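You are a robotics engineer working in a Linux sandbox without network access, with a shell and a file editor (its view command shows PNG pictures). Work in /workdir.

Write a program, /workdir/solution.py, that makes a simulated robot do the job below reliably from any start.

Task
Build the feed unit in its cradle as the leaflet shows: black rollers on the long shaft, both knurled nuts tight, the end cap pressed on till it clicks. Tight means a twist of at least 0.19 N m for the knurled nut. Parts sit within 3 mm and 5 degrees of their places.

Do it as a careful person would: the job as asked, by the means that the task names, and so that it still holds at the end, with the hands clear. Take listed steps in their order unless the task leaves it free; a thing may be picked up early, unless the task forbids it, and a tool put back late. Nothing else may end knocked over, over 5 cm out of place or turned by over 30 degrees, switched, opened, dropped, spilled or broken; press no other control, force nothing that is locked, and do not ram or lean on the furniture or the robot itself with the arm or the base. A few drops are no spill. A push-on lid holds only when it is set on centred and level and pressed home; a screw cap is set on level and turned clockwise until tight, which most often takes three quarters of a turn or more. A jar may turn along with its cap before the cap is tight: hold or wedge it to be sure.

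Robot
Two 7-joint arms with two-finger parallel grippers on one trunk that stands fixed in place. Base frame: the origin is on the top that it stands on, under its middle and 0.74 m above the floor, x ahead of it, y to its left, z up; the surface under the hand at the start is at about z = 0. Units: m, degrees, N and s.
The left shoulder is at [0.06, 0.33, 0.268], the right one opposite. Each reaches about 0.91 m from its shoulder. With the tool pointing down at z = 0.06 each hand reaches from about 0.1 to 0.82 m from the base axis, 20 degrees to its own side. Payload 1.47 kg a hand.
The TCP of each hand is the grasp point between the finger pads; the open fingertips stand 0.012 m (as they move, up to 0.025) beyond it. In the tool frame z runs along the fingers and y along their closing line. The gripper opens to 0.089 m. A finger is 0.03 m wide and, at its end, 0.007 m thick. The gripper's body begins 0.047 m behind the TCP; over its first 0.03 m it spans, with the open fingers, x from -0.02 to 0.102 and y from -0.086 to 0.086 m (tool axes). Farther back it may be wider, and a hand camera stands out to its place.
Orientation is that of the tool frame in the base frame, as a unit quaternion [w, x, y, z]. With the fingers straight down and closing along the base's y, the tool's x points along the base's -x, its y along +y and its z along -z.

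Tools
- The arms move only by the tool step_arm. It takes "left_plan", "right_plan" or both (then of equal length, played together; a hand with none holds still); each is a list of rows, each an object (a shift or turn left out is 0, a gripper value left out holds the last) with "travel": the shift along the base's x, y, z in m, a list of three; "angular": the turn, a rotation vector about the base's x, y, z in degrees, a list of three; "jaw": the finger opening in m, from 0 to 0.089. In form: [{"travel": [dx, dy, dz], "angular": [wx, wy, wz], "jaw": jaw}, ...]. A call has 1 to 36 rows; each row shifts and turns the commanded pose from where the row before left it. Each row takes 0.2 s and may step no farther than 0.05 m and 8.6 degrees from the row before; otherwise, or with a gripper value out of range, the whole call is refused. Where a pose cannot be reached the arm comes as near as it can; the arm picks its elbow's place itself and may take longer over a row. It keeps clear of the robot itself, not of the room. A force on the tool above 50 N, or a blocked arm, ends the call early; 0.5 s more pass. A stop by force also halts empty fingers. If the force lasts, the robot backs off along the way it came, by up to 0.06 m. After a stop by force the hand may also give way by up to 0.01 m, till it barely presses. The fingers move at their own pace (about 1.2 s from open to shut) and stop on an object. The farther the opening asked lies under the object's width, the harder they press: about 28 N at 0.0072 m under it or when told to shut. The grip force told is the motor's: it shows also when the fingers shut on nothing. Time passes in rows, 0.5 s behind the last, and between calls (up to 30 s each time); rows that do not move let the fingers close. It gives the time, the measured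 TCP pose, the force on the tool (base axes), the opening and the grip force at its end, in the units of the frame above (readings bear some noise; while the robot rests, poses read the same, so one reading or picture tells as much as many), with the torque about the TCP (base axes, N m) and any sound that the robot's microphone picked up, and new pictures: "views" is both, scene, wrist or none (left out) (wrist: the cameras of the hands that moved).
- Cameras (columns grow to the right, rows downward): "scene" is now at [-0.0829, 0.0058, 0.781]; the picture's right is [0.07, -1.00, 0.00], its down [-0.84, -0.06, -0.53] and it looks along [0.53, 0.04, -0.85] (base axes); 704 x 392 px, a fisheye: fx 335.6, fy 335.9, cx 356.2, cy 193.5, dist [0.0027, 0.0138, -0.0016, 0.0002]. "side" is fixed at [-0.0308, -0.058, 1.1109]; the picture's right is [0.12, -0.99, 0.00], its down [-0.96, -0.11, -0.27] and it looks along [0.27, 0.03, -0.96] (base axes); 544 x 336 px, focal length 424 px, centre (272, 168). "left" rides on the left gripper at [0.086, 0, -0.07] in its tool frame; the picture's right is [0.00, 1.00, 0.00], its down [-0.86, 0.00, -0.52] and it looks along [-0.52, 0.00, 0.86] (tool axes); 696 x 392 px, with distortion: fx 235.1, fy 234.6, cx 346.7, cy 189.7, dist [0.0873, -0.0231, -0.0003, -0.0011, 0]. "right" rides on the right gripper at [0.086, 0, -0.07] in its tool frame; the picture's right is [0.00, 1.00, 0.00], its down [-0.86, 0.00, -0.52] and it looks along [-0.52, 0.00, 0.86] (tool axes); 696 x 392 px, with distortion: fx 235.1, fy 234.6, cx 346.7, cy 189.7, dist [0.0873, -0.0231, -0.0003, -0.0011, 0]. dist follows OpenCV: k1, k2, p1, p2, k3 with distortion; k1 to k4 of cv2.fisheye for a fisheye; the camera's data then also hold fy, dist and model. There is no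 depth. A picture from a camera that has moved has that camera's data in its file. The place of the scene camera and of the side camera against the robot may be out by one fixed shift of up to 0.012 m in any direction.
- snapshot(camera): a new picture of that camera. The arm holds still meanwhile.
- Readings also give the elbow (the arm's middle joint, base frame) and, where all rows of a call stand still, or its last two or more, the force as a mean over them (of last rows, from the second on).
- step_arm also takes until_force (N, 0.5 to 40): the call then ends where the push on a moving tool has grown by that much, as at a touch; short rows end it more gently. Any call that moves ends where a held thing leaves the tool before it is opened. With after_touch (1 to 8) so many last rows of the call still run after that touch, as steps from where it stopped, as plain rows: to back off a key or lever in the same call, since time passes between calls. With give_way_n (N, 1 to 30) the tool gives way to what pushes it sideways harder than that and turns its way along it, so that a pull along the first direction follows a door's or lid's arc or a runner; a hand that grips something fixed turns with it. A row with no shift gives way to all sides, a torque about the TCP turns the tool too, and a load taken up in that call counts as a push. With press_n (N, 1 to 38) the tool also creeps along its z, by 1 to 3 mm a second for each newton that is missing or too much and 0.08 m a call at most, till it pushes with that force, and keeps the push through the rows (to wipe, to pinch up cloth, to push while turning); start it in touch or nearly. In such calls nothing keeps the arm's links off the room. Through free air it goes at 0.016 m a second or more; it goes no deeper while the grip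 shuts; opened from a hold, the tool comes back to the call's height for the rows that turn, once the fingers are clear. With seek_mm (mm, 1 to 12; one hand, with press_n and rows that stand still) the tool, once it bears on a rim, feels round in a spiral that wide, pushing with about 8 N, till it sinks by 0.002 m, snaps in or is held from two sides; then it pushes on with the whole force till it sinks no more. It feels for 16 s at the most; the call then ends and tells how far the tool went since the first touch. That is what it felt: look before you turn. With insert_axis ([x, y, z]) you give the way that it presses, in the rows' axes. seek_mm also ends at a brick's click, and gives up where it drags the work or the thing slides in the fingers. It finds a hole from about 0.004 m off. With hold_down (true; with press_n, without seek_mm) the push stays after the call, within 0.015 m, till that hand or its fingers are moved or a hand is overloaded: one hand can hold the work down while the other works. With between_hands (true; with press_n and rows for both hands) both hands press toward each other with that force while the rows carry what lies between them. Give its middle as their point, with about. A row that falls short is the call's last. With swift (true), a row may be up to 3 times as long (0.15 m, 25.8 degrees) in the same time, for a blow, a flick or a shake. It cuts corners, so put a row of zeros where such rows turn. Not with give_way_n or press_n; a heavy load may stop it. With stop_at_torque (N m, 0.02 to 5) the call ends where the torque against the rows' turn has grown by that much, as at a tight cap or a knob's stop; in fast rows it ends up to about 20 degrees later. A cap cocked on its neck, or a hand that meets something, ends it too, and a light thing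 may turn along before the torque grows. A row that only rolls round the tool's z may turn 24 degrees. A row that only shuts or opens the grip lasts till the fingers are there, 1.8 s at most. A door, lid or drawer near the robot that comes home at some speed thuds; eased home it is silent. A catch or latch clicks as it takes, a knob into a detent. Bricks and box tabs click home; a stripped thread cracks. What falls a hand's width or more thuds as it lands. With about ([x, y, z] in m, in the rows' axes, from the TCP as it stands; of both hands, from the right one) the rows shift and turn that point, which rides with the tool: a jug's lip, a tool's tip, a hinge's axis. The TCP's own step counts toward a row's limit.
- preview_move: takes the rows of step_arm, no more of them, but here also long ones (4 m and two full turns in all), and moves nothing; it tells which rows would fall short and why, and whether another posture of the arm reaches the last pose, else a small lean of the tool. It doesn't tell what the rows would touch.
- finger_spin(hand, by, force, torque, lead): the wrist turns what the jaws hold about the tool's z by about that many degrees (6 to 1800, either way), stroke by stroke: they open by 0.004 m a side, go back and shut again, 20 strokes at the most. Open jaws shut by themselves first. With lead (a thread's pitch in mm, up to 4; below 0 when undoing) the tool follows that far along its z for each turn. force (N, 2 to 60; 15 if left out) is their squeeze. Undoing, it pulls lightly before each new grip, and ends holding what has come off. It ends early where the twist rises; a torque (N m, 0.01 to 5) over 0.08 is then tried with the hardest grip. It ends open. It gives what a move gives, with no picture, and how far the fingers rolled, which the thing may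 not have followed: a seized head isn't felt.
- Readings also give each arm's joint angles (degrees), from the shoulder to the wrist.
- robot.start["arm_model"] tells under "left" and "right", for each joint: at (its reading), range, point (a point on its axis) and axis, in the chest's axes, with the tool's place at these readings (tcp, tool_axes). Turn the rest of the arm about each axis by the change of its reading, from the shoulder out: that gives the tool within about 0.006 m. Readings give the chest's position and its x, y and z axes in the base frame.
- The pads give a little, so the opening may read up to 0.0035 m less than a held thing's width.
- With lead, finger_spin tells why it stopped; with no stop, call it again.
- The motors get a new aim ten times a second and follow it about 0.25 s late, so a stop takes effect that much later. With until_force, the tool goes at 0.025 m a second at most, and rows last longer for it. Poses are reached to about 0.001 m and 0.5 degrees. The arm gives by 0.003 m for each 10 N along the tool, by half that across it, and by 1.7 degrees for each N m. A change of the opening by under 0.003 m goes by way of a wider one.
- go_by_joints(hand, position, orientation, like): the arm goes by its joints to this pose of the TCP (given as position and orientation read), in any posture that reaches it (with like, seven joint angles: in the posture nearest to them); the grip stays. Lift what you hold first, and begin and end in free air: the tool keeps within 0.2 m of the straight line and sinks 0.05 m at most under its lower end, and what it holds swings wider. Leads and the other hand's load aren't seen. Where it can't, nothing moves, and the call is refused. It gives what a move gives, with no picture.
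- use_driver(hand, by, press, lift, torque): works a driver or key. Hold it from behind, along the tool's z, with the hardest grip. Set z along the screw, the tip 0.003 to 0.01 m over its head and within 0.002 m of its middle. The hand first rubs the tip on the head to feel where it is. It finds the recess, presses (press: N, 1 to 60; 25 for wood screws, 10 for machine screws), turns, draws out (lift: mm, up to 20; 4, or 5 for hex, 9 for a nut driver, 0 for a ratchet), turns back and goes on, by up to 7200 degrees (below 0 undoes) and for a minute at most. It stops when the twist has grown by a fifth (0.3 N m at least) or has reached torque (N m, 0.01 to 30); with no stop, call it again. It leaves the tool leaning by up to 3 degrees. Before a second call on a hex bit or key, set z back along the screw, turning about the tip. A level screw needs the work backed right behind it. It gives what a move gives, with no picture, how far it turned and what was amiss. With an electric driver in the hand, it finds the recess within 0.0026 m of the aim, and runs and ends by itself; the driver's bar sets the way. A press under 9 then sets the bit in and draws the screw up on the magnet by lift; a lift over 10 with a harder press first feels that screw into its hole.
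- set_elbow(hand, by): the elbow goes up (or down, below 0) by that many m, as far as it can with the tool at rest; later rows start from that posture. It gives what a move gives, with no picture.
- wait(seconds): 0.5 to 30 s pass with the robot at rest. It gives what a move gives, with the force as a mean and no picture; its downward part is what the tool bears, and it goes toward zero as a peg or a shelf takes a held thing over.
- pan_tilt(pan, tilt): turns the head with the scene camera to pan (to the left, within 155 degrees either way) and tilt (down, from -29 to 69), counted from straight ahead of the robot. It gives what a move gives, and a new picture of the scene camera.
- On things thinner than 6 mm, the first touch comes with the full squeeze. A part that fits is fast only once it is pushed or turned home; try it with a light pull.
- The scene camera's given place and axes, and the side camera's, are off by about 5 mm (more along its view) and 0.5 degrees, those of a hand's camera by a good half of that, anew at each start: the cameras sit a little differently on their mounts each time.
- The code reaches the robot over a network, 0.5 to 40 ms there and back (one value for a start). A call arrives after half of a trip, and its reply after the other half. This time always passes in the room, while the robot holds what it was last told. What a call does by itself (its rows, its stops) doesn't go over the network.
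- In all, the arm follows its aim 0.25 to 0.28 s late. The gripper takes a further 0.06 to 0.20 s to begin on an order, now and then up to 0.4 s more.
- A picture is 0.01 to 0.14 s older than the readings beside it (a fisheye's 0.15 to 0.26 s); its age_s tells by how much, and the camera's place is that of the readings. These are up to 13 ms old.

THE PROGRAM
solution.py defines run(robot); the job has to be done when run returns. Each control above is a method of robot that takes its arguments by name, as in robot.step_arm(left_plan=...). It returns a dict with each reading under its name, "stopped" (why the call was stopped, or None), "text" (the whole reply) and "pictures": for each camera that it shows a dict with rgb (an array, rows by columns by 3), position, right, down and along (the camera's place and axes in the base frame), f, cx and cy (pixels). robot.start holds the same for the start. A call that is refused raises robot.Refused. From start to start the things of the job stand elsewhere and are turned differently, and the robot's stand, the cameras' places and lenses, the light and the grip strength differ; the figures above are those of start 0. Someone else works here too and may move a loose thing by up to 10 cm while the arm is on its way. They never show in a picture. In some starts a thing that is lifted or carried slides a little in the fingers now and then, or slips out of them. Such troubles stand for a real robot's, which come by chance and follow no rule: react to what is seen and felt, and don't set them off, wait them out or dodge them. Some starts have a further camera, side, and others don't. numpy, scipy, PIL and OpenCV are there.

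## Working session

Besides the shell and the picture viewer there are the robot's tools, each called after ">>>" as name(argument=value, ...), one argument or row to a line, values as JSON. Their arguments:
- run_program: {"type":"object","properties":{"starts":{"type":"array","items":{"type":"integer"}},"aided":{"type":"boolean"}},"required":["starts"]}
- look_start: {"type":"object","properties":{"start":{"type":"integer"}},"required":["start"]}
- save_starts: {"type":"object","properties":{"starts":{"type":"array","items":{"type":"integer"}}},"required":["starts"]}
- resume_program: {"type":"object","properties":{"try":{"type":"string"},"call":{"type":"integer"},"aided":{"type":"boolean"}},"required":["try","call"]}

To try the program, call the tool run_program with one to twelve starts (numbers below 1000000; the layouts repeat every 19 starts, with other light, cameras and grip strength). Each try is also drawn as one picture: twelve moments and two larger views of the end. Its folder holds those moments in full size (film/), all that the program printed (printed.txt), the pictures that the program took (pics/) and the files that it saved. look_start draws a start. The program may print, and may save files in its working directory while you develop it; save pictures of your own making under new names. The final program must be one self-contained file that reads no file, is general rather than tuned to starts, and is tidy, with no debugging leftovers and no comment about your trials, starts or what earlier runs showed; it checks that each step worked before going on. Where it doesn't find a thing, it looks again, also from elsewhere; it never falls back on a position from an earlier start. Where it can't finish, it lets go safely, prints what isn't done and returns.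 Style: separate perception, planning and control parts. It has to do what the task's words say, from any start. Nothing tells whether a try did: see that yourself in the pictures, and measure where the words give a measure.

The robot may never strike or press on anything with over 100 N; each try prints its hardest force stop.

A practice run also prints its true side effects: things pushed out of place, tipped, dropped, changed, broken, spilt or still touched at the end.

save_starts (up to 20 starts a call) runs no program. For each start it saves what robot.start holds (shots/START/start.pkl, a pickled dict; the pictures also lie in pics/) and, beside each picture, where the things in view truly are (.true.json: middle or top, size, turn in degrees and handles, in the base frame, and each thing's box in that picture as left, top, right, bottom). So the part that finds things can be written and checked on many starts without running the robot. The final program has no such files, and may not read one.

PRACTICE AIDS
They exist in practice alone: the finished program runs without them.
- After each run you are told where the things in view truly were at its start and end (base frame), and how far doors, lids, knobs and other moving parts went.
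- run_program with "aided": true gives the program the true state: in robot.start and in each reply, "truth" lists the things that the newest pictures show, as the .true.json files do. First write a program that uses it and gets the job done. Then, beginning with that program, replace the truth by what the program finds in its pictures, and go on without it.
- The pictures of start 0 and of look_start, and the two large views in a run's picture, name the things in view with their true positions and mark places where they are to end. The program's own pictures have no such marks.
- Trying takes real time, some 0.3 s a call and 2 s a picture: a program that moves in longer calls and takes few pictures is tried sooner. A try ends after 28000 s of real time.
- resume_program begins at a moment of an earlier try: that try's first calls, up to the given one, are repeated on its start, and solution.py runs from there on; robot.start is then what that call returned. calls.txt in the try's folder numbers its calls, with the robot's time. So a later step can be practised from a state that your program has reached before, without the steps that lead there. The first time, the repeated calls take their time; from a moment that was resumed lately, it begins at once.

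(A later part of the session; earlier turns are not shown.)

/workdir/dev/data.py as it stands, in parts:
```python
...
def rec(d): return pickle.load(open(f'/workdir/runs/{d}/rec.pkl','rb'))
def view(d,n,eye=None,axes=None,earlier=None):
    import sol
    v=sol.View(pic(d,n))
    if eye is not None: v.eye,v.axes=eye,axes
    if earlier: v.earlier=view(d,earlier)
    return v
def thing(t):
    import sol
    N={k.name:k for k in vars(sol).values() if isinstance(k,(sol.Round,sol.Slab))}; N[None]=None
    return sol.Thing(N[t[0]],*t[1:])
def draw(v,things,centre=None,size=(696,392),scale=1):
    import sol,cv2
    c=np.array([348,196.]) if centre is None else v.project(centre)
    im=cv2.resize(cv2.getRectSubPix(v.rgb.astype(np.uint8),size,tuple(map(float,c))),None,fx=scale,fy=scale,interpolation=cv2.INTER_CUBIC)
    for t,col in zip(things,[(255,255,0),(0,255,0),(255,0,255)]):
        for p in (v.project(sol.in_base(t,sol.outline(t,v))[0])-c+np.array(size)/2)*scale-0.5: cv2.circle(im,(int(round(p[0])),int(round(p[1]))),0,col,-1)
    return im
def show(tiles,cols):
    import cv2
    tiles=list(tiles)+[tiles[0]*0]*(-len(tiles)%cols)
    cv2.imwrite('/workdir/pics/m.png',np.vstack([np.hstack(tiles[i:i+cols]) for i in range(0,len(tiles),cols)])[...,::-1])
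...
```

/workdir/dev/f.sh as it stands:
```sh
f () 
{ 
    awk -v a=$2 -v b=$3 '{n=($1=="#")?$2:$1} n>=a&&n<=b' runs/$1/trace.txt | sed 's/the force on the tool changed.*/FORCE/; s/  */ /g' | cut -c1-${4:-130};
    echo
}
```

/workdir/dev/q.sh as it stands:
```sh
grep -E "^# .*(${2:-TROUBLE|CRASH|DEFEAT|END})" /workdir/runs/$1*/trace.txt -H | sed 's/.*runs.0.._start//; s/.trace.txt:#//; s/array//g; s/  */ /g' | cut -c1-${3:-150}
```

```bash
cd /workdir; for s in 83; do grep '^#' runs/027_start$s/trace.txt | awk '$2>=140' | cut -c1-190 | head -110; done
```

```text
# 143 SEEN take flanged bush [ 0. -0.  0.] 0.57 true [ 0.4 -0.2 -0.   0. ]
# 153 DROP flanged bush 12 13
# 155 TROUBLE the flanged bush slipped out of the fingers
# 159 SEEN sees_in_unit flanged bush [-0.8 -0.9  0. ] 0.33 true [ 2.1  0.7  6.  34. ]
# 163 SEEN sees_in_unit flanged bush [2.7 2.1 0. ] 0.47 true [ 2.1  0.7  6.  34. ]
# 167 SEEN sees_in_unit flanged bush [1.8 1.3 0. ] 0.38 true [ 2.1  0.7  6.  34. ]
# 171 SEEN sees_in_unit flanged bush [ 2.6 -0.3  0. ] 0.46 true [ 2.1  0.7  6.  34. ]
# 171 SEARCH []
# 214 TAKE 3 top plate right fit cost 1.5 [ 221. -331.    0.] lean 0 tilt -20 -20 roll 312 233 t 281.4
# 224 SEEN take top plate [-0.1 -0.3  0. ] 0.68 true [ 0.1 -0.4  0.   0. ]
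# 231 SEEN fit top plate [-0.3 -1.   0. ] 0.60 true [ 0.6 -0.3 -0.4  0. ]
# 239 DOWN [  0.41   0.09 105.  ] True
# 240 STIR [  0.11   0.69 101.4 ]
# 241 DOWN [ 0.61  0.37 95.11] True
# 246 SEEN sees_in_unit top plate [0.8 0.5 0. ] 0.56 true [0.1 1.2 0.  0. ]
# 246 TAKE 4 knurled nut right fit cost 0.5 [ 234. -121.    0.] lean 0 tilt 0 0 roll 310 315 t 333.5
# 251 SEEN take knurled nut [0.1 0.9 0. ] 0.55 true None
# 262 TROUBLE the knurled nut slipped out of the fingers
# 266 SEEN sees_in_unit knurled nut [-0.4  1.3  0. ] 0.04 true None
# 270 SEEN sees_in_unit knurled nut [-2.   0.7  0. ] 0.07 true None
# 274 SEEN sees_in_unit knurled nut [-1.5 -1.6  0. ] 0.10 true None
# 274 SEARCH ['knurled nut']
# 332 EXAM knurled nut [ 252. -121.    7.] 0.56 -> [ 252. -121.    7.] lean 4 score 0.26 true None
# 332 TAKE 4 knurled nut left fit cost 0.5 [147. -25.   0.] lean 0 tilt 0 0 roll 266 267 t 438.9
# 337 SEEN take knurled nut [0.3 0.1 0. ] 0.45 true None
# 346 SEEN fit knurled nut [-0.4 -0.9  0. ] 0.47 true None
# 354 DOWN [  0.22  -0.16 114.4 ] True
# 362 DOWN [322.2 -64.8 144. ] True
# 363 TAKE 5 knurled nut left fit cost 0.7 [ 252. -121.    0.] lean 0 tilt 0 0 roll 67 63 t 626.6
# 368 SEEN take knurled nut [0.4 0.1 0. ] 0.55 true None
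# 377 DROP knurled nut 11 12
# 379 TROUBLE the knurled nut slipped out of the fingers
# 384 SEEN sees_in_unit knurled nut [ 0.6 -0.3  0. ] 0.56 true None
# 384 SEARCH []
# 429 TAKE 5 knurled nut right fit cost 0.5 [ 322. -185.  112.] lean 0 tilt 0 0 roll 241 241 t 705.8
# 429 TROUBLE the knurled nut is no longer where it was
# 429 SEARCH ['knurled nut']
# 474 TUMB knurled nut [(array([ 322., -185.,  120.]), 0.37), (array([331., -54.,  95.]), 0.14), (array([ 366., -287.,   27.]), 0.14), (array([309., -64.,  94.]), 0.12)]
# 486 EXAM knurled nut [ 322. -185.  120.] 0.37 -> [ 322. -185.  119.] lean 3 score 0.40 true None
# 486 TAKE 5 knurled nut left fit cost 0.5 [ 322. -185.  112.] lean 0 tilt 0 0 roll 303 303 t 807.8
# 491 SEEN take knurled nut [ 0.  -0.1  0. ] 0.53 true None
# 498 SEEN fit knurled nut [1.1 0.7 0. ] 0.42 true None
# 506 DOWN [ -0.31   0.39 119.28] True
# 507 STIR [ -0.92   1.67 118.28]
# 508 DOWN [ -1.04   1.81 118.28] True
# 509 STIR [ -1.34   1.41 113.68]
# 510 DOWN [ -1.24   1.51 113.58] True
# 516 DOWN [ 320.4 -185.5  138.3] False
# 517 TROUBLE it has come off its post
# 521 SEEN sees_in_unit knurled nut [-2.7 -1.2  0. ] 0.09 true None
# 525 SEEN sees_in_unit knurled nut [-1.1 -0.2  0. ] 0.07 true None
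# 529 SEEN sees_in_unit knurled nut [-2.4  1.2  0. ] 0.08 true None
# 533 SEEN sees_in_unit knurled nut [ 2.1 -1.   0. ] 0.09 true None
# 533 SEARCH ['knurled nut']
# 578 TUMB knurled nut [(array([ 267., -495.,    4.]), 0.17), (array([ 641., -510.,   13.]), 0.13), (array([ 452., -442.,   21.]), 0.13), (array([323., -72., 127.]), 0.13)]
# 594 EXAM knurled nut [ 267. -495.    4.] 0.17 -> [ 268. -496.   10.] lean 15 score 0.18 true None
# 609 EXAM knurled nut [ 641. -510.   13.] 0.13 -> [ 626. -504.   14.] lean 87 score 0.07 true None
# 624 EXAM knurled nut [ 452. -442.   21.] 0.13 -> [ 456. -441.   23.] lean 48 score 0.11 true None
# 637 EXAM knurled nut [323. -72. 127.] 0.13 -> [322. -64. 126.] lean 61 score 0.15 true None
# 690 TUMB knurled nut [(array([ 262., -497.,   13.]), 0.2), (array([445., 291.,  11.]), 0.18), (array([ 207., -178.,   28.]), 0.18), (array([ 451., -438.,   20.]), 0.17)]
# 709 EXAM knurled nut [ 262. -497.   13.] 0.20 -> [ 266. -499.   11.] lean 22 score 0.18 true None
# 725 EXAM knurled nut [445. 291.  11.] 0.18 -> [442. 290.   9.] lean 178 score 0.07 true None
# 743 EXAM knurled nut [ 207. -178.   28.] 0.18 -> [ 205. -179.   26.] lean 11 score 0.13 true None
# 761 EXAM knurled nut [ 451. -438.   20.] 0.17 -> [ 459. -436.   22.] lean 34 score 0.12 true None
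# 761 TROUBLE it is nowhere to be seen
# 761 SEARCH ['knurled nut']
# 806 TUMB knurled nut [(array([ 260., -497.,   12.]), 0.22), (array([303., -55.,  88.]), 0.15), (array([ 365., -287.,   26.]), 0.14), (array([331., -54.,  95.]), 0.14)]
# 825 EXAM knurled nut [ 260. -497.   12.] 0.22 -> [ 260. -494.   12.] lean 16 score 0.19 true None
# 825 TAKE 5 knurled nut right aside cost 4.1 [ 259. -493.    2.] lean 16 tilt 24 8 roll 205 208 t 1419.8
# 830 SEEN take knurled nut [-4.1  2.7  0. ] 0.26 true None
# 834 TROUBLE the right hand did not get to [ 0.26 -0.49  0.04] (stopped in row 1 (right hand): the force on the tool changed by as much as was asked; the commanded pose now lies on the row'
# 834 SEARCH []
# 877 TAKE 5 knurled nut right aside cost 5.2 [ 259. -493.    2.] lean 16 tilt 24 8 roll 205 208 t 1484.3
# 884 SEEN take knurled nut [-1.7  2.6  0. ] 0.19 true None
# 888 TROUBLE the right hand did not get to [ 0.26 -0.49  0.04] (stopped in row 1 (right hand): the force on the tool changed by as much as was asked; the commanded pose now lies on the row'
# 888 SEARCH []
# 932 TAKE 5 knurled nut right aside cost 12.2 [ 259. -493.    2.] lean 16 tilt 24 8 roll 205 208 t 1560.1
# 940 SEEN take knurled nut [-3.5  1.3  0. ] 0.21 true None
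# 969 EXAM knurled nut [ 323. -366.   10.] 0.21 -> [ 335. -362.   11.] lean 24 score 0.19 true None
# 969 DEFEAT the knurled nut could not be fitted
# 971 END 5 1635.9 real 1895 cpu 254
```

```bash
cd /workdir; bash -c '. dev/f.sh; f 027_start83 346 363; echo; f 027_start83 491 517'; echo; for r in runs/027_*; do echo $r $(grep " fing " $r/trace.txt | awk '{print $1":"$NF}' | tr '\n' ' '); done
```

```text
346 snapshot {'camera': 'left'}
# 346 SEEN fit knurled nut [-0.4 -0.9 0. ] 0.47 true None
347 460.0 step l 1 {'until_force': 6} [322. -66.2 151.2] [-0.5, -0.4, -0.2] 0.0256 
348 460.7 step l 1 [320.8 -65.8 148.9] [-0.9, -0.2, -1.0] 0.0256 
349 461.4 step l 1 [321.4 -64.6 148.5] [-0.6, 0.6, -0.5] 0.0256 
350 462.1 step l 1 [321.3 -64.8 148.6] [-0.2, 0.5, 0.0] 0.0256 
351 462.8 step l 1 [321.8 -66.2 148.7] [-0.3, 0.3, -0.8] 0.0256 
352 463.5 step l 1 [321.3 -64.7 148.3] [0.0, 0.2, -0.9] 0.0256 
353 464.2 step l 1 [321.3 -64.9 148.4] [-0.6, -0.7, -0.2] 0.0256 
354 466.2 step l 14 {'until_force': 2.8} [321.8 -65.3 142.7] [-0.1, 0.1, -0.5] 0.0251 FORCE
# 354 DOWN [ 0.22 -0.16 114.4 ] True
355 468.3 step l 8 {'press_n': 2.8} [322. -65.7 140.7] [-0.1, 1.2, 2.7] 0.0251 
356 473.6 step l 24 {'press_n': 2.8} [321.8 -65.2 140. ] [0.9, 4.2, 3.3] 0.0251 
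357 535.6 fing l 0 {'hand': 'left', 'by': 1080, 'force': 15, 'lead': 1.25, 'torque': 0.28} [321.5 -65.4 136.2] [-0.8, -0.7, 0.1] 0
358 597.4 fing l 0 {'hand': 'left', 'by': 1080, 'force': 15, 'lead': 1.25, 'torque': 0.28} [322. -64.9 134.1] [-0.4, 0.8, -0.7] 0.
359 620.5 fing l 0 {'hand': 'left', 'by': 1080, 'force': 15, 'lead': 1.25, 'torque': 0.28} [322.2 -65.1 133.4] [0.1, -0.1, 0.1] 0.
360 621.2 step l 1 [321.6 -63.5 156. ] [-0.4, 1.2, -0.2] 0.0387 
361 622.3 step l 1 [321.8 -63.6 156.2] [-0.4, 0.0, -0.7] 0.0174 
362 625.9 step l 16 {'until_force': 6} [322.2 -64.8 144. ] [0.2, 0.5, 1.2] 0.0174 FORCE
# 362 DOWN [322.2 -64.8 144. ] True
363 626.6 step l 1 [321.5 -64.9 156.9] [-0.5, -0.2, 0.0] 0.0174 
# 363 TAKE 5 knurled nut left fit cost 0.7 [ 252. -121. 0.] lean 0 tilt 0 0 roll 67 63 t 626.6


491 snapshot {'camera': 'left'}
# 491 SEEN take knurled nut [ 0. -0.1 0. ] 0.53 true None
492 814.5 step l 1 {'until_force': 6} [ 323.6 -185.1 140.2] [0.5, -0.2, 0.0] 0.0343 
493 815.2 step l 1 [ 322. -185.6 140. ] [0.9, -0.4, -0.8] 0.0343 
494 816.5 step l 1 [ 322.1 -185.6 140.1] [0.1, -0.4, 0.2] 0.0251 
496 817.8 step l 4 [ 321.5 -185.2 173.8] [-1.0, 0.0, -0.9] 0.0256 
498 snapshot {'camera': 'left'}
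# 498 SEEN fit knurled nut [1.1 0.7 0. ] 0.42 true None
499 820.3 step l 1 {'until_force': 6} [ 320.9 -185.2 150.7] [-0.2, -0.7, 0.3] 0.0256 
500 821.0 step l 1 [ 322. -185.1 149.6] [-0.5, 0.3, 2.7] 0.0256 
501 821.7 step l 1 [ 322.2 -185.3 149.6] [-1.2, 2.1, 4.7] 0.0256 
502 822.4 step l 1 [ 322.2 -185.3 149.6] [-0.7, 2.5, 6.5] 0.0256 
503 823.1 step l 1 [ 322.4 -185.4 149.4] [-1.7, 2.6, 9.7] 0.0252 
504 823.9 step l 1 [ 322.4 -185.4 149.1] [-0.6, 2.7, 9.3] 0.0252 
505 824.6 step l 1 [ 322.6 -185.5 148.7] [0.1, 4.3, 11.2] 0.0252 
506 826.0 step l 15 {'until_force': 2.8} [ 321.5 -184.8 147. ] [0.4, 0.5, -0.8] 0.0252 FORCE
# 506 DOWN [ -0.31 0.39 119.28] True
507 828.3 step l 9 {'press_n': 2.8} [ 320.8 -183.7 146. ] [0.5, 1.0, 1.4] 0.0252 
# 507 STIR [ -0.92 1.67 118.28]
508 829.0 step l 13 {'until_force': 2.8} [ 320.7 -183.6 146. ] [-0.1, 0.5, 0.2] 0.0252 FORCE
# 508 DOWN [ -1.04 1.81 118.28] True
509 831.3 step l 9 {'press_n': 2.8} [ 320.4 -184. 141.4] [1.2, 0.1, -0.2] 0.0252 
# 509 STIR [ -1.34 1.41 113.68]
510 832.3 step l 8 {'until_force': 2.8} [ 320.5 -183.9 141.3] [-0.7, -0.5, -0.6] 0.0252 FORCE
# 510 DOWN [ -1.24 1.51 113.58] True
511 833.6 step l 4 {'press_n': 2.8} [ 320.7 -183.7 140.2] [1.0, 0.1, 1.6] 0.0252 
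512 839.0 step l 24 {'press_n': 2.8} [ 319.7 -189.4 144.9] [1.2, -8.6, 4.2] 0.0252 
513 859.5 fing l 0 {'hand': 'left', 'by': 1080, 'force': 15, 'lead': 1.25, 'torque': 0.28} [ 319.7 -185. 142.2] [-1.9, -0.5, 0.5] 
514 860.4 step l 1 [ 319.8 -185.1 157.2] [0.1, 0.8, 0.2] 0.0141 
515 861.6 step l 1 [ 319.6 -185.3 158.5] [0.0, 0.6, 0.2] 0.0178 thud 
516 865.7 step l 18 {'until_force': 6} [ 320.4 -185.5 138.3] [0.1, -0.5, -0.3] 0.0178 
# 516 DOWN [ 320.4 -185.5 138.3] False
517 866.5 step l 1 [ 318.8 -183.9 158.3] [0.7, 0.2, 0.1] 0.0178 
# 517 TROUBLE it has come off its post


runs/027_start76 535:1000.0 536:900.0 537:183.0 635:1010.0 636:930.0 637:183.0
runs/027_start77 437:1000.0 438:900.0 439:85.0 468:1050.0 469:900.0 470:41.0
runs/027_start78 550:967.0 551:930.0 552:183.0 1002:1050.0 1003:900.0 1004:900.0 1005:900.0 1006:900.0 1007:900.0 1008:360.0 1098:1040.0 1099:900.0 1100:900.0 1101:900.0 1102:180.0 1281:1010.0 1282:940.0 1283:900.0 1284:900.0 1285:900.0 1286:0.0 1437:1040.0 1438:540.0
runs/027_start80 504:1000.0 505:900.0 506:85.0 529:1010.0 530:930.0 531:40.0
runs/027_start83 357:1010.0 358:900.0 359:84.0 513:140.0
runs/027_start84 617:1000.0 618:900.0 619:86.0 832:1040.0 833:900.0 834:41.0
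runs/027_start85 325:1050.0 326:900.0 327:47.0 357:1050.0 358:720.0 359:208.0
runs/027_start86 581:1000.0 582:900.0 583:112.0 614:1040.0 615:900.0 616:40.0
runs/027_start88 470:1010.0 471:900.0 472:339.0 473:242.0 584:1040.0 585:900.0 586:41.0
runs/027_start89 423:1000.0 424:900.0 425:214.0 535:1010.0 536:930.0 537:277.0
runs/027_start92 584:1000.0 585:900.0 586:113.0 725:1010.0 726:940.0 727:59.0
runs/027_start93 476:1000.0 477:900.0 478:86.0 793:1010.0 794:930.0 795:37.0
```

```bash
cd /workdir; grep '^#' runs/027_start78/trace.txt | awk '$2>=520 && $2<1300' | grep -v "TUMB\|sees_in" | cut -c1-170 | head -110
```

```text
# 522 DOWN [-0.1   0.28 95.1 ] True
# 527 TAKE 4 knurled nut right fit cost 0.5 [142. -66.   0.] lean 0 tilt 0 0 roll 97 96 t 814.4
# 532 SEEN take knurled nut [-0.6 -1.   0. ] 0.55 true None
# 539 SEEN fit knurled nut [-0.9 -0.7  0. ] 0.38 true None
# 547 DOWN [ -0.47   0.72 112.3 ] True
# 555 DOWN [322.4  35.1 144.1] True
# 556 TAKE 5 knurled nut left fit cost 0.6 [502. 336.   0.] lean 0 tilt 0 0 roll 109 118 t 1024.7
# 563 SEEN take knurled nut [-0.1  0.3  0. ] 0.56 true None
# 566 DROP knurled nut 24 28
# 568 TROUBLE the knurled nut slipped out of the fingers
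# 584 SEARCH ['knurled nut']
# 642 EXAM knurled nut [406. -57.  27.] 0.17 -> [393. -56.  29.] lean 28 score 0.18 true None
# 657 EXAM knurled nut [373. -40.  16.] 0.16 -> [377. -41.   6.] lean 10 score 0.19 true None
# 669 EXAM knurled nut [308.  41.  95.] 0.16 -> [320.  52.  84.] lean 65 score 0.13 true None
# 686 EXAM knurled nut [ 646. -411.   14.] 0.15 -> [ 639. -409.   12.] lean 89 score 0.08 true None
# 758 EXAM knurled nut [ 349. -164.   28.] 0.17 -> [ 352. -160.   28.] lean 29 score 0.18 true None
# 774 EXAM knurled nut [446. 392.  11.] 0.17 -> [442. 389.  10.] lean 175 score 0.19 true None
# 774 TAKE 5 knurled nut left aside cost 15.6 [442. 389.  14.] lean 180 tilt 24 -58 roll 194 278 t 1397.3
# 779 SEEN take knurled nut [-4.5 -0.5  0. ] 0.24 true None
# 783 TROUBLE the left hand did not get to [0.44 0.39 0.03] (stopped in row 1 (left hand): the force on the tool changed by as much as was asked; the commanded pose now l
# 783 SEARCH []
# 826 TAKE 5 knurled nut left aside cost 15.8 [442. 389.  14.] lean 180 tilt 24 -58 roll 165 278 t 1459.8
# 833 SEEN take knurled nut [-4.6  0.1  0. ] 0.24 true None
# 844 TROUBLE the left hand did not get to [0.48 0.19 0.04] (stopped in row 1 (left hand): the force on the tool changed by as much as was asked; the commanded pose now l
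# 863 EXAM knurled nut [441. 390.   7.] 0.24 -> [446. 388.  10.] lean 173 score 0.08 true None
# 863 SEARCH ['knurled nut']
# 922 EXAM knurled nut [406. -56.  27.] 0.17 -> [394. -54.  29.] lean 29 score 0.18 true None
# 937 EXAM knurled nut [373. -40.  15.] 0.16 -> [376. -41.   6.] lean 10 score 0.20 true None
# 937 TAKE 5 knurled nut right aside cost 3.5 [376. -41.   0.] lean 0 tilt -30 -30 roll 278 282 t 1664.7
# 942 SEEN take knurled nut [-0.8  1.9  0. ] 0.52 true None
# 950 TAKE 5 knurled nut right fit cost 0.5 [ 423. -205.    0.] lean 0 tilt 0 0 roll 281 287 t 1692.1
# 955 SEEN take knurled nut [-2.3  2.3  0. ] 0.45 true None
# 964 SEEN fit knurled nut [-0.1  0.3  0. ] 0.36 true None
# 968 DOWN [ -0.71  -0.51 115.9 ] True
# 969 STIR [ -0.96  -0.35 115.9 ]
# 976 DOWN [  0.93   0.1  115.8 ] True
# 977 STIR [  0.84   0.34 115.7 ]
# 980 DOWN [  0.49   0.32 115.7 ] True
# 981 STIR [  0.09   0.42 115.6 ]
# 988 DOWN [  1.09   0.12 115.6 ] True
# 989 STIR [  0.99  -0.38 115.5 ]
# 992 DOWN [  0.59   1.72 115.5 ] True
# 993 STIR [  0.19   1.32 115.5 ]
# 997 DOWN [ -1.41   0.62 115.6 ] True
# 998 STIR [ -1.86   1.14 114.8 ]
# 999 DOWN [ -2.26   1.24 114.4 ] True
# 1011 DOWN [321.3 -84.7 140.3] False
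# 1012 TROUBLE it has come off its post
# 1024 SEARCH ['knurled nut']
# 1079 EXAM knurled nut [321. -85. 108.] 0.32 -> [322. -85. 109.] lean 6 score 0.33 true None
# 1079 TAKE 5 knurled nut left fit cost 0.6 [322. -85. 102.] lean 0 tilt 0 0 roll 328 328 t 2283.9
# 1084 SEEN take knurled nut [-0.2  0.6  0. ] 0.44 true None
# 1091 SEEN fit knurled nut [ 0.2 -0.9  0. ] 0.41 true None
# 1095 DOWN [ -0.22  -0.68 112.56] True
# 1105 DOWN [322.2 -85.4 140.3] False
# 1106 TROUBLE it has come off its post
# 1122 SEARCH ['knurled nut']
# 1180 EXAM knurled nut [322. -86. 109.] 0.31 -> [321. -85. 108.] lean 6 score 0.32 true None
# 1180 TAKE 5 knurled nut right aside cost 1.9 [321. -85. 101.] lean 0 tilt 0 0 roll 307 306 t 2717.4
# 1185 SEEN take knurled nut [-0.1  0.9  0. ] 0.37 true None
# 1193 TAKE 5 knurled nut right fit cost 0.5 [ 402. -245.    0.] lean 0 tilt 0 0 roll 316 317 t 2738.5
# 1198 SEEN take knurled nut [-2.4  0.5  0. ] 0.34 true None
# 1209 SEEN fit knurled nut [ 0.  -0.1  0. ] 0.28 true None
# 1214 DOWN [ -0.31  -0.03 115.9 ] True
# 1215 STIR [ -0.21  -0.53 115.9 ]
# 1222 DOWN [ -0.81   0.01 115.9 ] True
# 1223 STIR [ -0.71  -0.33 115.9 ]
# 1227 DOWN [  0.39   0.11 115.8 ] True
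# 1228 STIR [  0.19  -0.13 115.8 ]
# 1232 DOWN [  1.09   0.57 115.9 ] True
# 1233 STIR [  0.89  -0.23 115.8 ]
# 1236 DOWN [  0.99   1.91 115.9 ] True
# 1237 STIR [  0.19   1.67 115.7 ]
# 1242 DOWN [ -1.91   0.71 115.  ] True
# 1243 STIR [ -1.87   0.87 114.7 ]
# 1247 DOWN [ -0.81  -0.19 115.7 ] True
# 1248 STIR [ -1.37  -0.38 115.2 ]
# 1251 DOWN [  0.59  -0.99 115.9 ] True
# 1252 STIR [ -0.27  -0.43 115.7 ]
# 1255 DOWN [  2.43  -0.09 115.7 ] True
# 1256 STIR [  2.63   0.01 115.7 ]
# 1263 DOWN [  2.07   1.15 115.6 ] True
# 1264 STIR [  1.03   0.91 115.8 ]
# 1271 DOWN [  0.13   2.21 115.7 ] True
# 1272 STIR [  0.37   2.05 115.6 ]
# 1276 DOWN [ -2.13   1.65 114.8 ] True
# 1277 STIR [ -2.33   1.3  112.3 ]
# 1278 DOWN [ -2.23   1.31 105.4 ] True
# 1289 DOWN [321.  -83.4 140.5] False
# 1290 TROUBLE it has come off its post
```

```bash
cd /workdir; sh dev/q.sh 027 "EXAM knurled|TAKE . knurled" 150 | grep -v "^78\|^83" | head -70; cat dev/t_rec.py; cat dev/data.py | head -70
```

```text
76 516 TAKE 4 knurled nut right fit cost 0.5 [380. 136. 0.] lean 0 tilt 0 0 roll 124 126 t 801.5
76 541 TAKE 5 knurled nut right fit cost 0.6 [ 321. -158. 0.] lean 0 tilt 0 0 roll 56 47 t 997.8
76 610 EXAM knurled nut [ 320. -158. 7.] 0.60 -> [ 321. -158. 8.] lean 1 score 0.38 true None
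76 610 TAKE 5 knurled nut left fit cost 0.6 [ 321. -158. 0.] lean 0 tilt 0 0 roll 152 148 t 1096.0
77 102 TAKE 0 knurled nut left aside cost 1.1 [101. 149. 0.] lean 0 tilt 15 15 roll 208 206 t 146.9
77 410 TAKE 4 knurled nut right fit cost 0.5 [368. 132. 0.] lean 0 tilt 0 0 roll 124 126 t 616.7
77 443 TAKE 5 knurled nut right fit cost 0.5 [203. 14. 0.] lean 0 tilt 0 0 roll 153 137 t 808.4
80 193 EXAM knurled nut [504. 43. 7.] 0.60 -> [505. 42. 7.] lean 2 score 0.44 true None
80 481 TAKE 4 knurled nut left fit cost 0.5 [244. 7. 0.] lean 0 tilt 0 0 roll 60 48 t 699.3
80 510 TAKE 5 knurled nut left fit cost 0.5 [505. 42. 0.] lean 0 tilt 0 0 roll 43 58 t 893.7
84 591 TAKE 4 knurled nut right fit cost 0.5 [146. 17. 0.] lean 0 tilt 0 0 roll 114 126 t 892.3
84 623 TAKE 5 knurled nut left fit cost 0.6 [510. 305. 0.] lean 0 tilt 0 0 roll 183 178 t 1086.7
84 715 EXAM knurled nut [375. 27. 7.] 0.52 -> [375. 27. 8.] lean 3 score 0.29 true [-0.9 0.3 -0.9 0. ]
84 715 TAKE 5 knurled nut right aside cost 1.8 [375. 27. 0.] lean 0 tilt 15 15 roll 132 132 t 1216.9
84 731 TAKE 5 knurled nut right fit cost 0.5 [422. 74. 0.] lean 0 tilt 0 0 roll 132 137 t 1246.0
84 801 EXAM knurled nut [402. 31. 7.] 0.63 -> [401. 31. 7.] lean 4 score 0.36 true None
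84 801 TAKE 5 knurled nut left fit cost 1.8 [401. 31. 0.] lean 0 tilt 0 0 roll 231 238 t 1341.6
85 84 TAKE 0 knurled nut left aside cost 1.0 [157. 122. 0.] lean 0 tilt 0 0 roll 244 252 t 103.8
85 304 TAKE 4 knurled nut right fit cost 0.5 [142. 75. 0.] lean 0 tilt 0 0 roll 181 178 t 428.7
85 331 TAKE 5 knurled nut right fit cost 0.5 [314. 66. 0.] lean 0 tilt 0 0 roll 163 170 t 618.5
86 558 TAKE 4 knurled nut right fit cost 0.5 [188. -69. 0.] lean 0 tilt 0 0 roll 76 76 t 866.9
86 587 TAKE 5 knurled nut left fit cost 0.6 [492. 229. 0.] lean 0 tilt 0 0 roll 203 208 t 1067.3
88 446 TAKE 4 knurled nut right fit cost 0.5 [ 184. -102. 0.] lean 0 tilt 0 0 roll 288 284 t 687.3
88 477 TAKE 5 knurled nut right fit cost 0.6 [268. 174. 0.] lean 0 tilt 0 0 roll 182 167 t 958.8
88 562 EXAM knurled nut [282. -99. 112.] 0.32 -> [282. -98. 112.] lean 4 score 0.39 true None
88 562 TAKE 5 knurled nut left fit cost 0.5 [282. -98. 105.] lean 0 tilt 0 0 roll 303 306 t 1093.4
89 82 TAKE 0 knurled nut left aside cost 1.2 [149. 218. 0.] lean 0 tilt 24 24 roll 221 223 t 102.8
89 396 TAKE 4 knurled nut right fit cost 0.5 [183. 96. 0.] lean 0 tilt 0 0 roll 96 96 t 602.8
89 429 TAKE 5 knurled nut right fit cost 0.5 [355. 117. 0.] lean 0 tilt 0 0 roll 213 227 t 808.8
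89 512 EXAM knurled nut [ 339. -164. 7.] 0.52 -> [ 339. -164. 7.] lean 3 score 0.39 true None
89 512 TAKE 5 knurled nut left fit cost 0.7 [ 339. -164. 0.] lean 0 tilt 0 0 roll 311 298 t 918.2
92 563 TAKE 4 knurled nut left fit cost 0.5 [ 248. -147. 0.] lean 0 tilt 0 0 roll 78 78 t 896.1
92 590 TAKE 5 knurled nut left fit cost 0.5 [418. 106. 0.] lean 0 tilt 0 0 roll 112 118 t 1099.1
92 674 EXAM knurled nut [313. -84. 118.] 0.26 -> [313. -84. 117.] lean 53 score 0.32 true None
92 674 TAKE 5 knurled nut right aside cost 1.4 [319. -84. 113.] lean 53 tilt 8 -45 roll 311 291 t 1229.3
92 701 EXAM knurled nut [ 422. -126. 8.] 0.47 -> [ 422. -126. 7.] lean 1 score 0.43 true None
92 701 TAKE 5 knurled nut right fit cost 0.5 [ 422. -126. 0.] lean 0 tilt 0 0 roll 261 257 t 1277.8
93 82 TAKE 0 knurled nut left aside cost 1.3 [ 383. -100. 0.] lean 0 tilt 0 0 roll 233 239 t 104.3
93 452 TAKE 4 knurled nut right fit cost 0.5 [223. 54. 0.] lean 0 tilt 0 0 roll 133 126 t 676.1
93 482 TAKE 5 knurled nut right fit cost 0.7 [393. -33. 0.] lean 0 tilt 0 0 roll 138 137 t 865.1
93 542 TAKE 5 knurled nut left fit cost 0.5 [322. -85. 112.] lean 0 tilt 0 0 roll 118 118 t 935.6
93 597 EXAM knurled nut [322. -85. 119.] 0.37 -> [322. -85. 119.] lean 4 score 0.40 true None
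93 597 TAKE 5 knurled nut right fit cost 0.6 [322. -85. 112.] lean 0 tilt 0 0 roll 317 317 t 1039.2
93 773 TAKE 5 knurled nut left fit cost 0.6 [322. -84. 112.] lean 0 tilt 0 0 roll 148 148 t 1236.0
from sol import *
from data import *
import sys,time
np.set_printoptions(precision=1)
what=sys.argv[1]
for d in sys.argv[2:]:
    d,*ns=d.split(':')
    for r in rec(d):
        if r['who']!=what or ns and str(r['n']) not in ns: continue
        V=[view(d,*v) for v in r['views']]; T=[thing(t) for t in r['things']]; t0=time.time()
        if what=='exam':
            g=thing(r['thing']); f=examine(g,V,resting_heights(T,g.kind)); tr=r['true']
            print(d,r['n'],g.kind.name[:6],f.middle*1000,'lean %.0f %.2f'%(f.lean,f.score),None if tr is None else ((thing(r['seen']).middle-f.middle)*1000+tr[:3],tr[3]),'t%.0f'%(time.time()-t0))
        else:
            k=thing((r['kind'],UP)).kind; cr=[t for t in T if t.kind is CRADLE][0]
            F=find_tumbled(k,V,cr.place,Bench.SPREAD,resting_heights(T,k))
            print(d,r['n'],k.name[:6],*[f'{np.round(f.middle*1000)} {f.score:.2f}' for f in F[:4]],'t%.0f'%(time.time()-t0))
import pickle,glob,json,numpy as np
from PIL import Image
np.set_printoptions(precision=2,suppress=True,linewidth=170)
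def survey(s): return pickle.load(open(glob.glob(f'/workdir/runs/00[789]_start{s+19}/log.pkl')[0],'rb'))[1:]
def log(n): return pickle.load(open(glob.glob(f'/workdir/runs/{n:03d}_start*/log.pkl')[0],'rb'))
def truth(s):
    th={}
    for f in glob.glob(f'/workdir/shots/{s}/pics/*.true.json'):
        for t in json.load(open(f))['things']: th[(t['name'],tuple(t['centre']))]=t
    return list(th.values())
def cradle_xy(s):
    t=[t for t in truth(s) if t['name']=='long drive shaft'][0]['centre']; return np.array([t[0]-0.07,t[1]-0.299,0])
def drop(s): return pickle.load(open(f'/workdir/runs/011_start{s}/drop.pkl','rb'))
def pic(d,n):
    f=glob.glob(f'/workdir/runs/{d}/pics/{n:03d}_*.png')[0]; j=json.load(open(f[:-3]+'json')); j['rgb']=np.array(Image.open(f).convert('RGB')); return j
def rec(d): return pickle.load(open(f'/workdir/runs/{d}/rec.pkl','rb'))
def view(d,n,eye=None,axes=None,earlier=None):
    import sol
    v=sol.View(pic(d,n))
    if eye is not None: v.eye,v.axes=eye,axes
    if earlier: v.earlier=view(d,earlier)
    return v
def thing(t):
    import sol
    N={k.name:k for k in vars(sol).values() if isinstance(k,(sol.Round,sol.Slab))}; N[None]=None
    return sol.Thing(N[t[0]],*t[1:])
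def draw(v,things,centre=None,size=(696,392),scale=1):
    import sol,cv2
    c=np.array([348,196.]) if centre is None else v.project(centre)
    im=cv2.resize(cv2.getRectSubPix(v.rgb.astype(np.uint8),size,tuple(map(float,c))),None,fx=scale,fy=scale,interpolation=cv2.INTER_CUBIC)
    for t,col in zip(things,[(255,255,0),(0,255,0),(255,0,255)]):
        for p in (v.project(sol.in_base(t,sol.outline(t,v))[0])-c+np.array(size)/2)*scale-0.5: cv2.circle(im,(int(round(p[0])),int(round(p[1]))),0,col,-1)
    return im
def show(tiles,cols):
    import cv2
    tiles=list(tiles)+[tiles[0]*0]*(-len(tiles)%cols)
    cv2.imwrite('/workdir/pics/m.png',np.vstack([np.hstack(tiles[i:i+cols]) for i in range(0,len(tiles),cols)])[...,::-1])
import functools
@functools.lru_cache(None)
def picmap(d):
    ns=[int(l.split()[0]) for l in open(f'/workdir/runs/{d}/trace.txt') if ' snapshot ' in l]
    fs=sorted((f for f in glob.glob(f'/workdir/runs/{d}/pics/*.png') if '/000_' not in f),key=lambda f:int(f.split('/')[-1].split('_')[0]))
    return dict(zip(ns,fs))
def pic(d,n):
    f=picmap(d)[n]; j=json.load(open(f[:-3]+'json')); j['rgb']=np.array(Image.open(f).convert('RGB')); return j
```

```bash
cd /workdir/dev; cat > x7.py <<'E'
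from sol import *
from data import *
import sys
tiles=[]
for a in sys.argv[1:]:
    d,*ns=a.split(':')
    for r in rec(d):
        if r['who']=='exam' and str(r['n']) in ns:
            V=[view(d,*v) for v in r['views']]; t=thing(r['seen'])
            row=[draw(v,[t],t.middle,(80,80),3) for v in V[:3]]
            tiles+=row+[row[0]*0]*(3-len(row))
show(tiles,6)
E
python3 x7.py 027_start78:657:937:1079:1180 027_start83:594:825 027_start88:562 027_start78:774; bash -c 'cd /workdir; . dev/f.sh; f 027_start88 466 477' | cut -c1-260
```

```text
466 713.7 step r 1 [271.6 -15.3 147.5] [0.0, 0.4, 0.4] 0.0262 
467 716.1 step r 14 {'until_force': 2.8} [271.7 -14.7 139.8] [0.2, 1.2, 1.1] 0.0262 FORCE
# 467 DOWN [ -0.09 0.47 112.4 ] True
468 718.3 step r 8 {'press_n': 2.8} [272.3 -14.8 138. ] [-0.7, -0.4, 2.7] 0.0262 
469 723.6 step r 24 {'press_n': 2.8} [271.8 -14.7 137.4] [-1.9, -1.1, 2.5] 0.0262 
470 785.7 fing r 0 {'hand': 'right', 'by': 1080, 'force': 15, 'lead': 1.25, 'torque': 0.28} [272.6 -14.3 133.1] [-0.3, -0.2, 0.3] 
471 847.0 fing r 0 {'hand': 'right', 'by': 1080, 'force': 15, 'lead': 1.25, 'torque': 0.28} [272.5 -15.1 130.1] [-0.6, -0.7, 0.3] 
472 915.6 fing r 0 {'hand': 'right', 'by': 1080, 'force': 15, 'lead': 1.25, 'torque': 0.28} [272.6 -15.2 130.2] [1.2, 0.3, 0.3] 0.
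473 952.6 fing r 0 {'hand': 'right', 'by': 1080, 'force': 22, 'lead': 1.25, 'torque': 0.28} [272.7 -15.3 130. ] [-0.7, 0.8, -1.2] 
474 953.3 step r 1 [271.3 -14.6 158.6] [0.0, -0.8, 0.2] 0.0381 
475 954.5 step r 1 [271.3 -14.7 158.3] [0.5, 0.5, -0.1] 0.0183 
476 958.1 step r 18 {'until_force': 6} [273. -14.8 143.9] [-0.9, -0.3, -0.3] 0.0183 FORCE
# 476 DOWN [273. -14.8 143.9] True
477 958.8 step r 1 [272.3 -15.1 157.7] [-0.4, 0.0, 0.7] 0.0183 
# 477 TAKE 5 knurled nut right fit cost 0.6 [268. 174. 0.] lean 0 tilt 0 0 roll 182 167 t 958.8
```

View /workdir/pics/m.png

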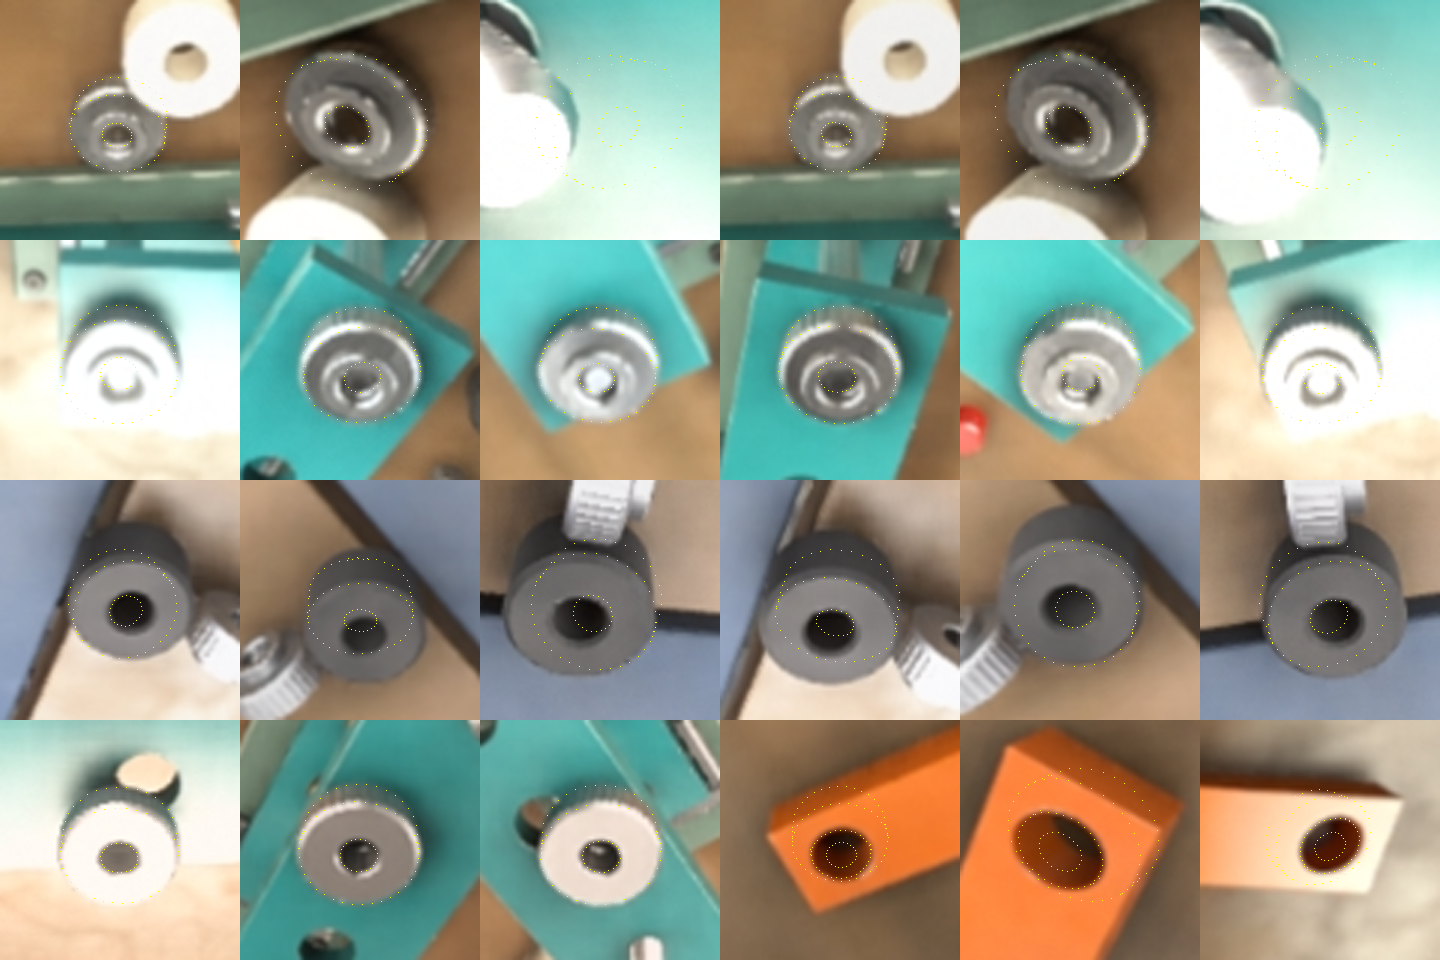

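```bash
cd /workdir; grep '^#' runs/027_start93/trace.txt | awk '$2>=95 && $2<300' | cut -c1-170 | head -60;  grep '^#' runs/027_start93/trace.txt | awk '$2>=400 && $2<600' | grep -v TUMB| cut -c1-150 | head -40; grep "^47[23] " runs/027_start88/trace.txt | cut -c90-300
```

```text
# 95 TAKE 0 lower frame left fit cost 1.1 [474.  70.   0.] lean 0 tilt 8 8 roll 121 143 t 141.2
# 104 SEEN take lower frame [-0.5  1.3  0. ] 0.32 true [-0.1  0.5  0.   0. ]
# 109 DROP lower frame 1 11
# 112 TROUBLE the lower frame slipped out of the fingers
# 112 SEARCH ['lower frame']
# 169 EXAM lower frame [506.  57.   6.] 0.51 -> [505.  58.   6.] lean 0 score 0.56 true [-0.2  0.2 -0.4  0. ]
# 169 TAKE 0 lower frame right aside cost 1.7 [505.  58.   0.] lean 0 tilt 0 0 roll 322 288 t 243.5
# 178 SEEN take lower frame [-0.2 -0.1  0. ] 0.75 true [-0.3 -0.2  0.   0. ]
# 186 TAKE 0 lower frame left fit cost 1.3 [483. 235.   0.] lean 0 tilt 0 0 roll 262 323 t 272.1
# 199 SEEN take lower frame [ 0.6 -0.4  0. ] 0.31 true [0.2 0.5 0.  0. ]
# 205 SEEN fit lower frame [ 0.3 -0.5  0. ] 0.27 true [-0.4  0.6  0.6  0. ]
# 208 DOWN [-0.43 -1.24 13.14] True
# 209 STIR [-0.16 -0.64  7.91]
# 210 DOWN [-0.26 -0.54  7.91] True
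# 215 SEEN sees_in_unit lower frame [-0.  -0.6  0. ] 0.70 true [-0.4  0.3  0.   0. ]
# 215 TAKE 1 flanged bush left fit cost 0.5 [405.  93.   0.] lean 0 tilt 0 0 roll 324 322 t 321.2
# 220 SEEN take flanged bush [ 0.6 -0.3  0. ] 0.56 true [ 0.3  0.7 -0.   0. ]
# 233 SEEN fit flanged bush [ 0.4 -0.2  0. ] 0.28 true [ 0.2  0.6 -0.4  0. ]
# 241 DOWN [-0.01 -0.   10.1 ] True
# 246 SEEN sees_in_unit flanged bush [0.4 0.2 0. ] 0.68 true [-0.4  0.8 -0.   0. ]
# 246 TAKE 2 flanged bush left fit cost 0.5 [158. -47.   0.] lean 0 tilt 0 0 roll 145 145 t 358.7
# 251 SEEN take flanged bush [-0.5  0.4  0. ] 0.56 true [ 0.1 -0.1 -0.   0. ]
# 255 DROP flanged bush 11 14
# 257 TROUBLE the flanged bush slipped out of the fingers
# 261 SEEN sees_in_unit flanged bush [0.8 0.6 0. ] 0.26 true [-0.4 31.8 -0.   0. ]
# 265 SEEN sees_in_unit flanged bush [-1.3 -2.7  0. ] 0.22 true [-0.4 31.8 -0.   0. ]
# 269 SEEN sees_in_unit flanged bush [ 1.2 -1.9  0. ] 0.24 true [-0.4 31.8 -0.   0. ]
# 273 SEEN sees_in_unit flanged bush [ 0.7 -2.4  0. ] 0.23 true [-0.4 31.8 -0.   0. ]
# 273 SEARCH ['flanged bush']
# 403 SEEN fit flanged bush [0.8 0.3 0. ] 0.30 true [ 0.3 -0.5 -0.1  0. ]
# 411 DOWN [ 0.52  0.15 18.9 ] True
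# 412 STIR [ 0.37  0.1  15.6 ]
# 413 DOWN [ 0.32 -0.15  9.7 ] True
# 418 SEEN sees_in_unit flanged bush [ 1.3 -0.1  0. ] 0.62 true [ 0.6 -0.2 -0.   0. ]
# 418 TAKE 3 top plate right fit cost 0.4 [ 452. -112.    0.] lean 0 tilt 0 0 roll 59 41 t 628.9
# 427 SEEN take top plate [-0.3  0.8  0. ] 0.76 true [-1.   0.3  0.   0. ]
# 434 SEEN fit top plate [1.  0.1 0. ] 0.65 true [0.1 0.2 0.3 0. ]
# 440 DOWN [ -0.8   -0.07 104.9 ] True
# 441 STIR [ -1.15  -0.12 104.6 ]
# 445 DOWN [  0.47   0.44 105.1 ] True
# 446 STIR [ 0.17 -0.03 94.8 ]
# 447 DOWN [ 0.07 -0.03 94.9 ] True
# 452 SEEN sees_in_unit top plate [ 0.5 -0.3  0. ] 0.59 true [ 0.6 -0.7  0.   0. ]
# 452 TAKE 4 knurled nut right fit cost 0.5 [223.  54.   0.] lean 0 tilt 0 0 roll 133 126 t 676.1
# 457 SEEN take knurled nut [0.6 0.6 0. ] 0.45 true None
# 465 SEEN fit knurled nut [-1.3 -0.1  0. ] 0.43 true None
# 473 DOWN [ -0.02   0.13 112.6 ] True
# 481 DOWN [323.1  35.8 144.2] True
# 482 TAKE 5 knurled nut right fit cost 0.7 [393. -33.   0.] lean 0 tilt 0 0 roll 138 137 t 865.1
# 487 SEEN take knurled nut [0.2 0.3 0. ] 0.46 true None
# 492 DROP knurled nut 11 12
# 494 TROUBLE the knurled nut slipped out of the fingers
# 498 SEEN sees_in_unit knurled nut [-0.1  0.2  0. ] 0.54 true None
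# 498 SEARCH []
# 542 TAKE 5 knurled nut left fit cost 0.5 [322. -85. 112.] lean 0 tilt 0 0 roll 118 118 t 935.6
# 542 TROUBLE the knurled nut is no longer where it was
# 542 SEARCH ['knurled nut']
# 597 EXAM knurled nut [322. -85. 119.] 0.37 -> [322. -85. 119.] lean 4 score 0.40 true None
# 597 TAKE 5 knurled nut right fit cost 0.6 [322. -85. 112.] lean 0 tilt 0 0 roll 317 317 t 1039.2
8} [272.6 -15.2 130.2] [1.2, 0.3, 0.3] 0.0381   339.0
8} [272.7 -15.3 130. ] [-0.7, 0.8, -1.2] 0.0381 the twist at the wrist rose to the torque asked for  242.0
```

```bash
cd /workdir; bash -c '. dev/f.sh; f 027_start93 600 625' | cut -c1-150; for n in 602 ; do :; done; grep '^#' runs/027_start93/trace.txt | awk '$2>=273 && $2<403' | cut -c1-170
```

```text
600 1043.3 step r 1 {'until_force': 6} [321. -84.7 161.9] [-0.8, -0.1, -0.3] 0.0338 
602 snapshot {'camera': 'right'}
# 602 SEEN take knurled nut [ 0.5 -0.1 0. ] 0.51 true None
603 1045.1 step r 1 [322.7 -84.7 163. ] [-0.3, 0.0, 0.2] 0.0338 
604 1046.6 step r 1 {'until_force': 6} [323.6 -85.4 139.5] [0.9, -0.5, -0.1] 0.0338 
605 1047.3 step r 1 [322.2 -84.8 139.5] [0.3, -0.2, -0.5] 0.0338 
606 1048.1 step r 1 [322.2 -84.7 140.4] [0.1, 0.0, 0.9] 0.0338 
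607 1048.8 step r 1 [323.1 -85.4 140.5] [-0.4, 1.1, 1.0] 0.0338 
608 1050.1 step r 1 [323.1 -85.3 140.6] [-1.0, 0.6, 0.4] 0.026 
610 1051.5 step r 4 [321.5 -84. 174.5] [-0.2, 0.3, -1.2] 0.0264 
612 snapshot {'camera': 'right'}
# 612 SEEN fit knurled nut [-2. 0.3 0. ] 0.54 true None
613 1054.0 step r 1 {'until_force': 6} [322.3 -86.9 151.4] [0.3, 0.4, -0.2] 0.0264 
614 1054.8 step r 1 [323.5 -85.2 151.3] [-0.8, -0.8, 4.4] 0.0264 
615 1055.5 step r 1 [323.4 -85. 151.3] [-0.4, -2.7, 7.0] 0.0264 
616 1056.2 step r 1 [323.6 -85.1 151. ] [-1.7, -4.9, 13.9] 0.0259 
617 1057.0 step r 1 [323.8 -84.4 149.2] [-0.9, -3.8, 12.1] 0.0259 
618 1057.7 step r 1 [323.7 -84.4 149.1] [1.3, -1.5, 11.4] 0.0259 
619 1058.5 step r 1 [322.9 -84.4 148.3] [2.8, -1.9, 11.4] 0.0254 
620 1059.6 step r 14 {'until_force': 2.8} [322.8 -84.5 147.8] [0.6, -1.5, -0.3] 0.0254 FORCE
# 620 DOWN [ 0.46 0.89 119.32] True
621 1061.9 step r 9 {'press_n': 2.8} [322.5 -84.7 147.7] [-1.0, -1.1, 3.3] 0.0254 
# 621 STIR [ 0.1 0.69 119.22]
622 1062.7 step r 1 [322.2 -85.1 148.2] [-0.9, 0.3, 0.2] 0.0254 
623 1063.4 step r 1 [323.3 -85.4 149.4] [-0.1, 0.0, 0.0] 0.0254 
624 1064.1 step r 1 [321.6 -84.2 150.2] [0.7, 0.1, -0.4] 0.0254 
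625 1064.9 step r 1 [321.7 -85.8 149.9] [-0.6, -0.1, -0.3] 0.0254 

# 273 SEEN sees_in_unit flanged bush [ 0.7 -2.4  0. ] 0.23 true [-0.4 31.8 -0.   0. ]
# 273 SEARCH ['flanged bush']
# 331 EXAM flanged bush [247. -35.   9.] 0.34 -> [247. -35.   9.] lean 178 score 0.41 true [ -0.7  -0.4  -0.2 180. ]
# 331 TAKE 2 flanged bush right aside cost 16.9 [247. -35.  18.] lean 180 tilt 15 -58 roll 257 237 t 483.7
# 336 SEEN take flanged bush [ 0.4 -0.3  0. ] 0.47 true [ -0.7  -0.4  -0.  180. ]
# 359 EXAM flanged bush [424.  36.  23.] 0.47 -> [425.  27.   9.] lean 72 score 0.42 true [-0.4  0.2 -0.4 72. ]
# 359 TAKE 2 flanged bush right aside cost 1.2 [427.  18.   6.] lean 72 tilt 15 -58 roll 235 236 t 534.8
# 364 SEEN take flanged bush [ 0.2 -0.3  0. ] 0.44 true [-0.4  0.2 -0.2 72. ]
# 388 EXAM flanged bush [424.  35.   8.] 0.44 -> [424.  35.   9.] lean 1 score 0.44 true [-0.3 -0.4  0.   0. ]
# 388 TAKE 2 flanged bush right fit cost 0.5 [424.  35.   0.] lean 0 tilt 0 0 roll 45 42 t 587.2
# 395 SEEN take flanged bush [-0.3 -0.   0. ] 0.48 true [-0.3 -0.4 -0.   0. ]
```

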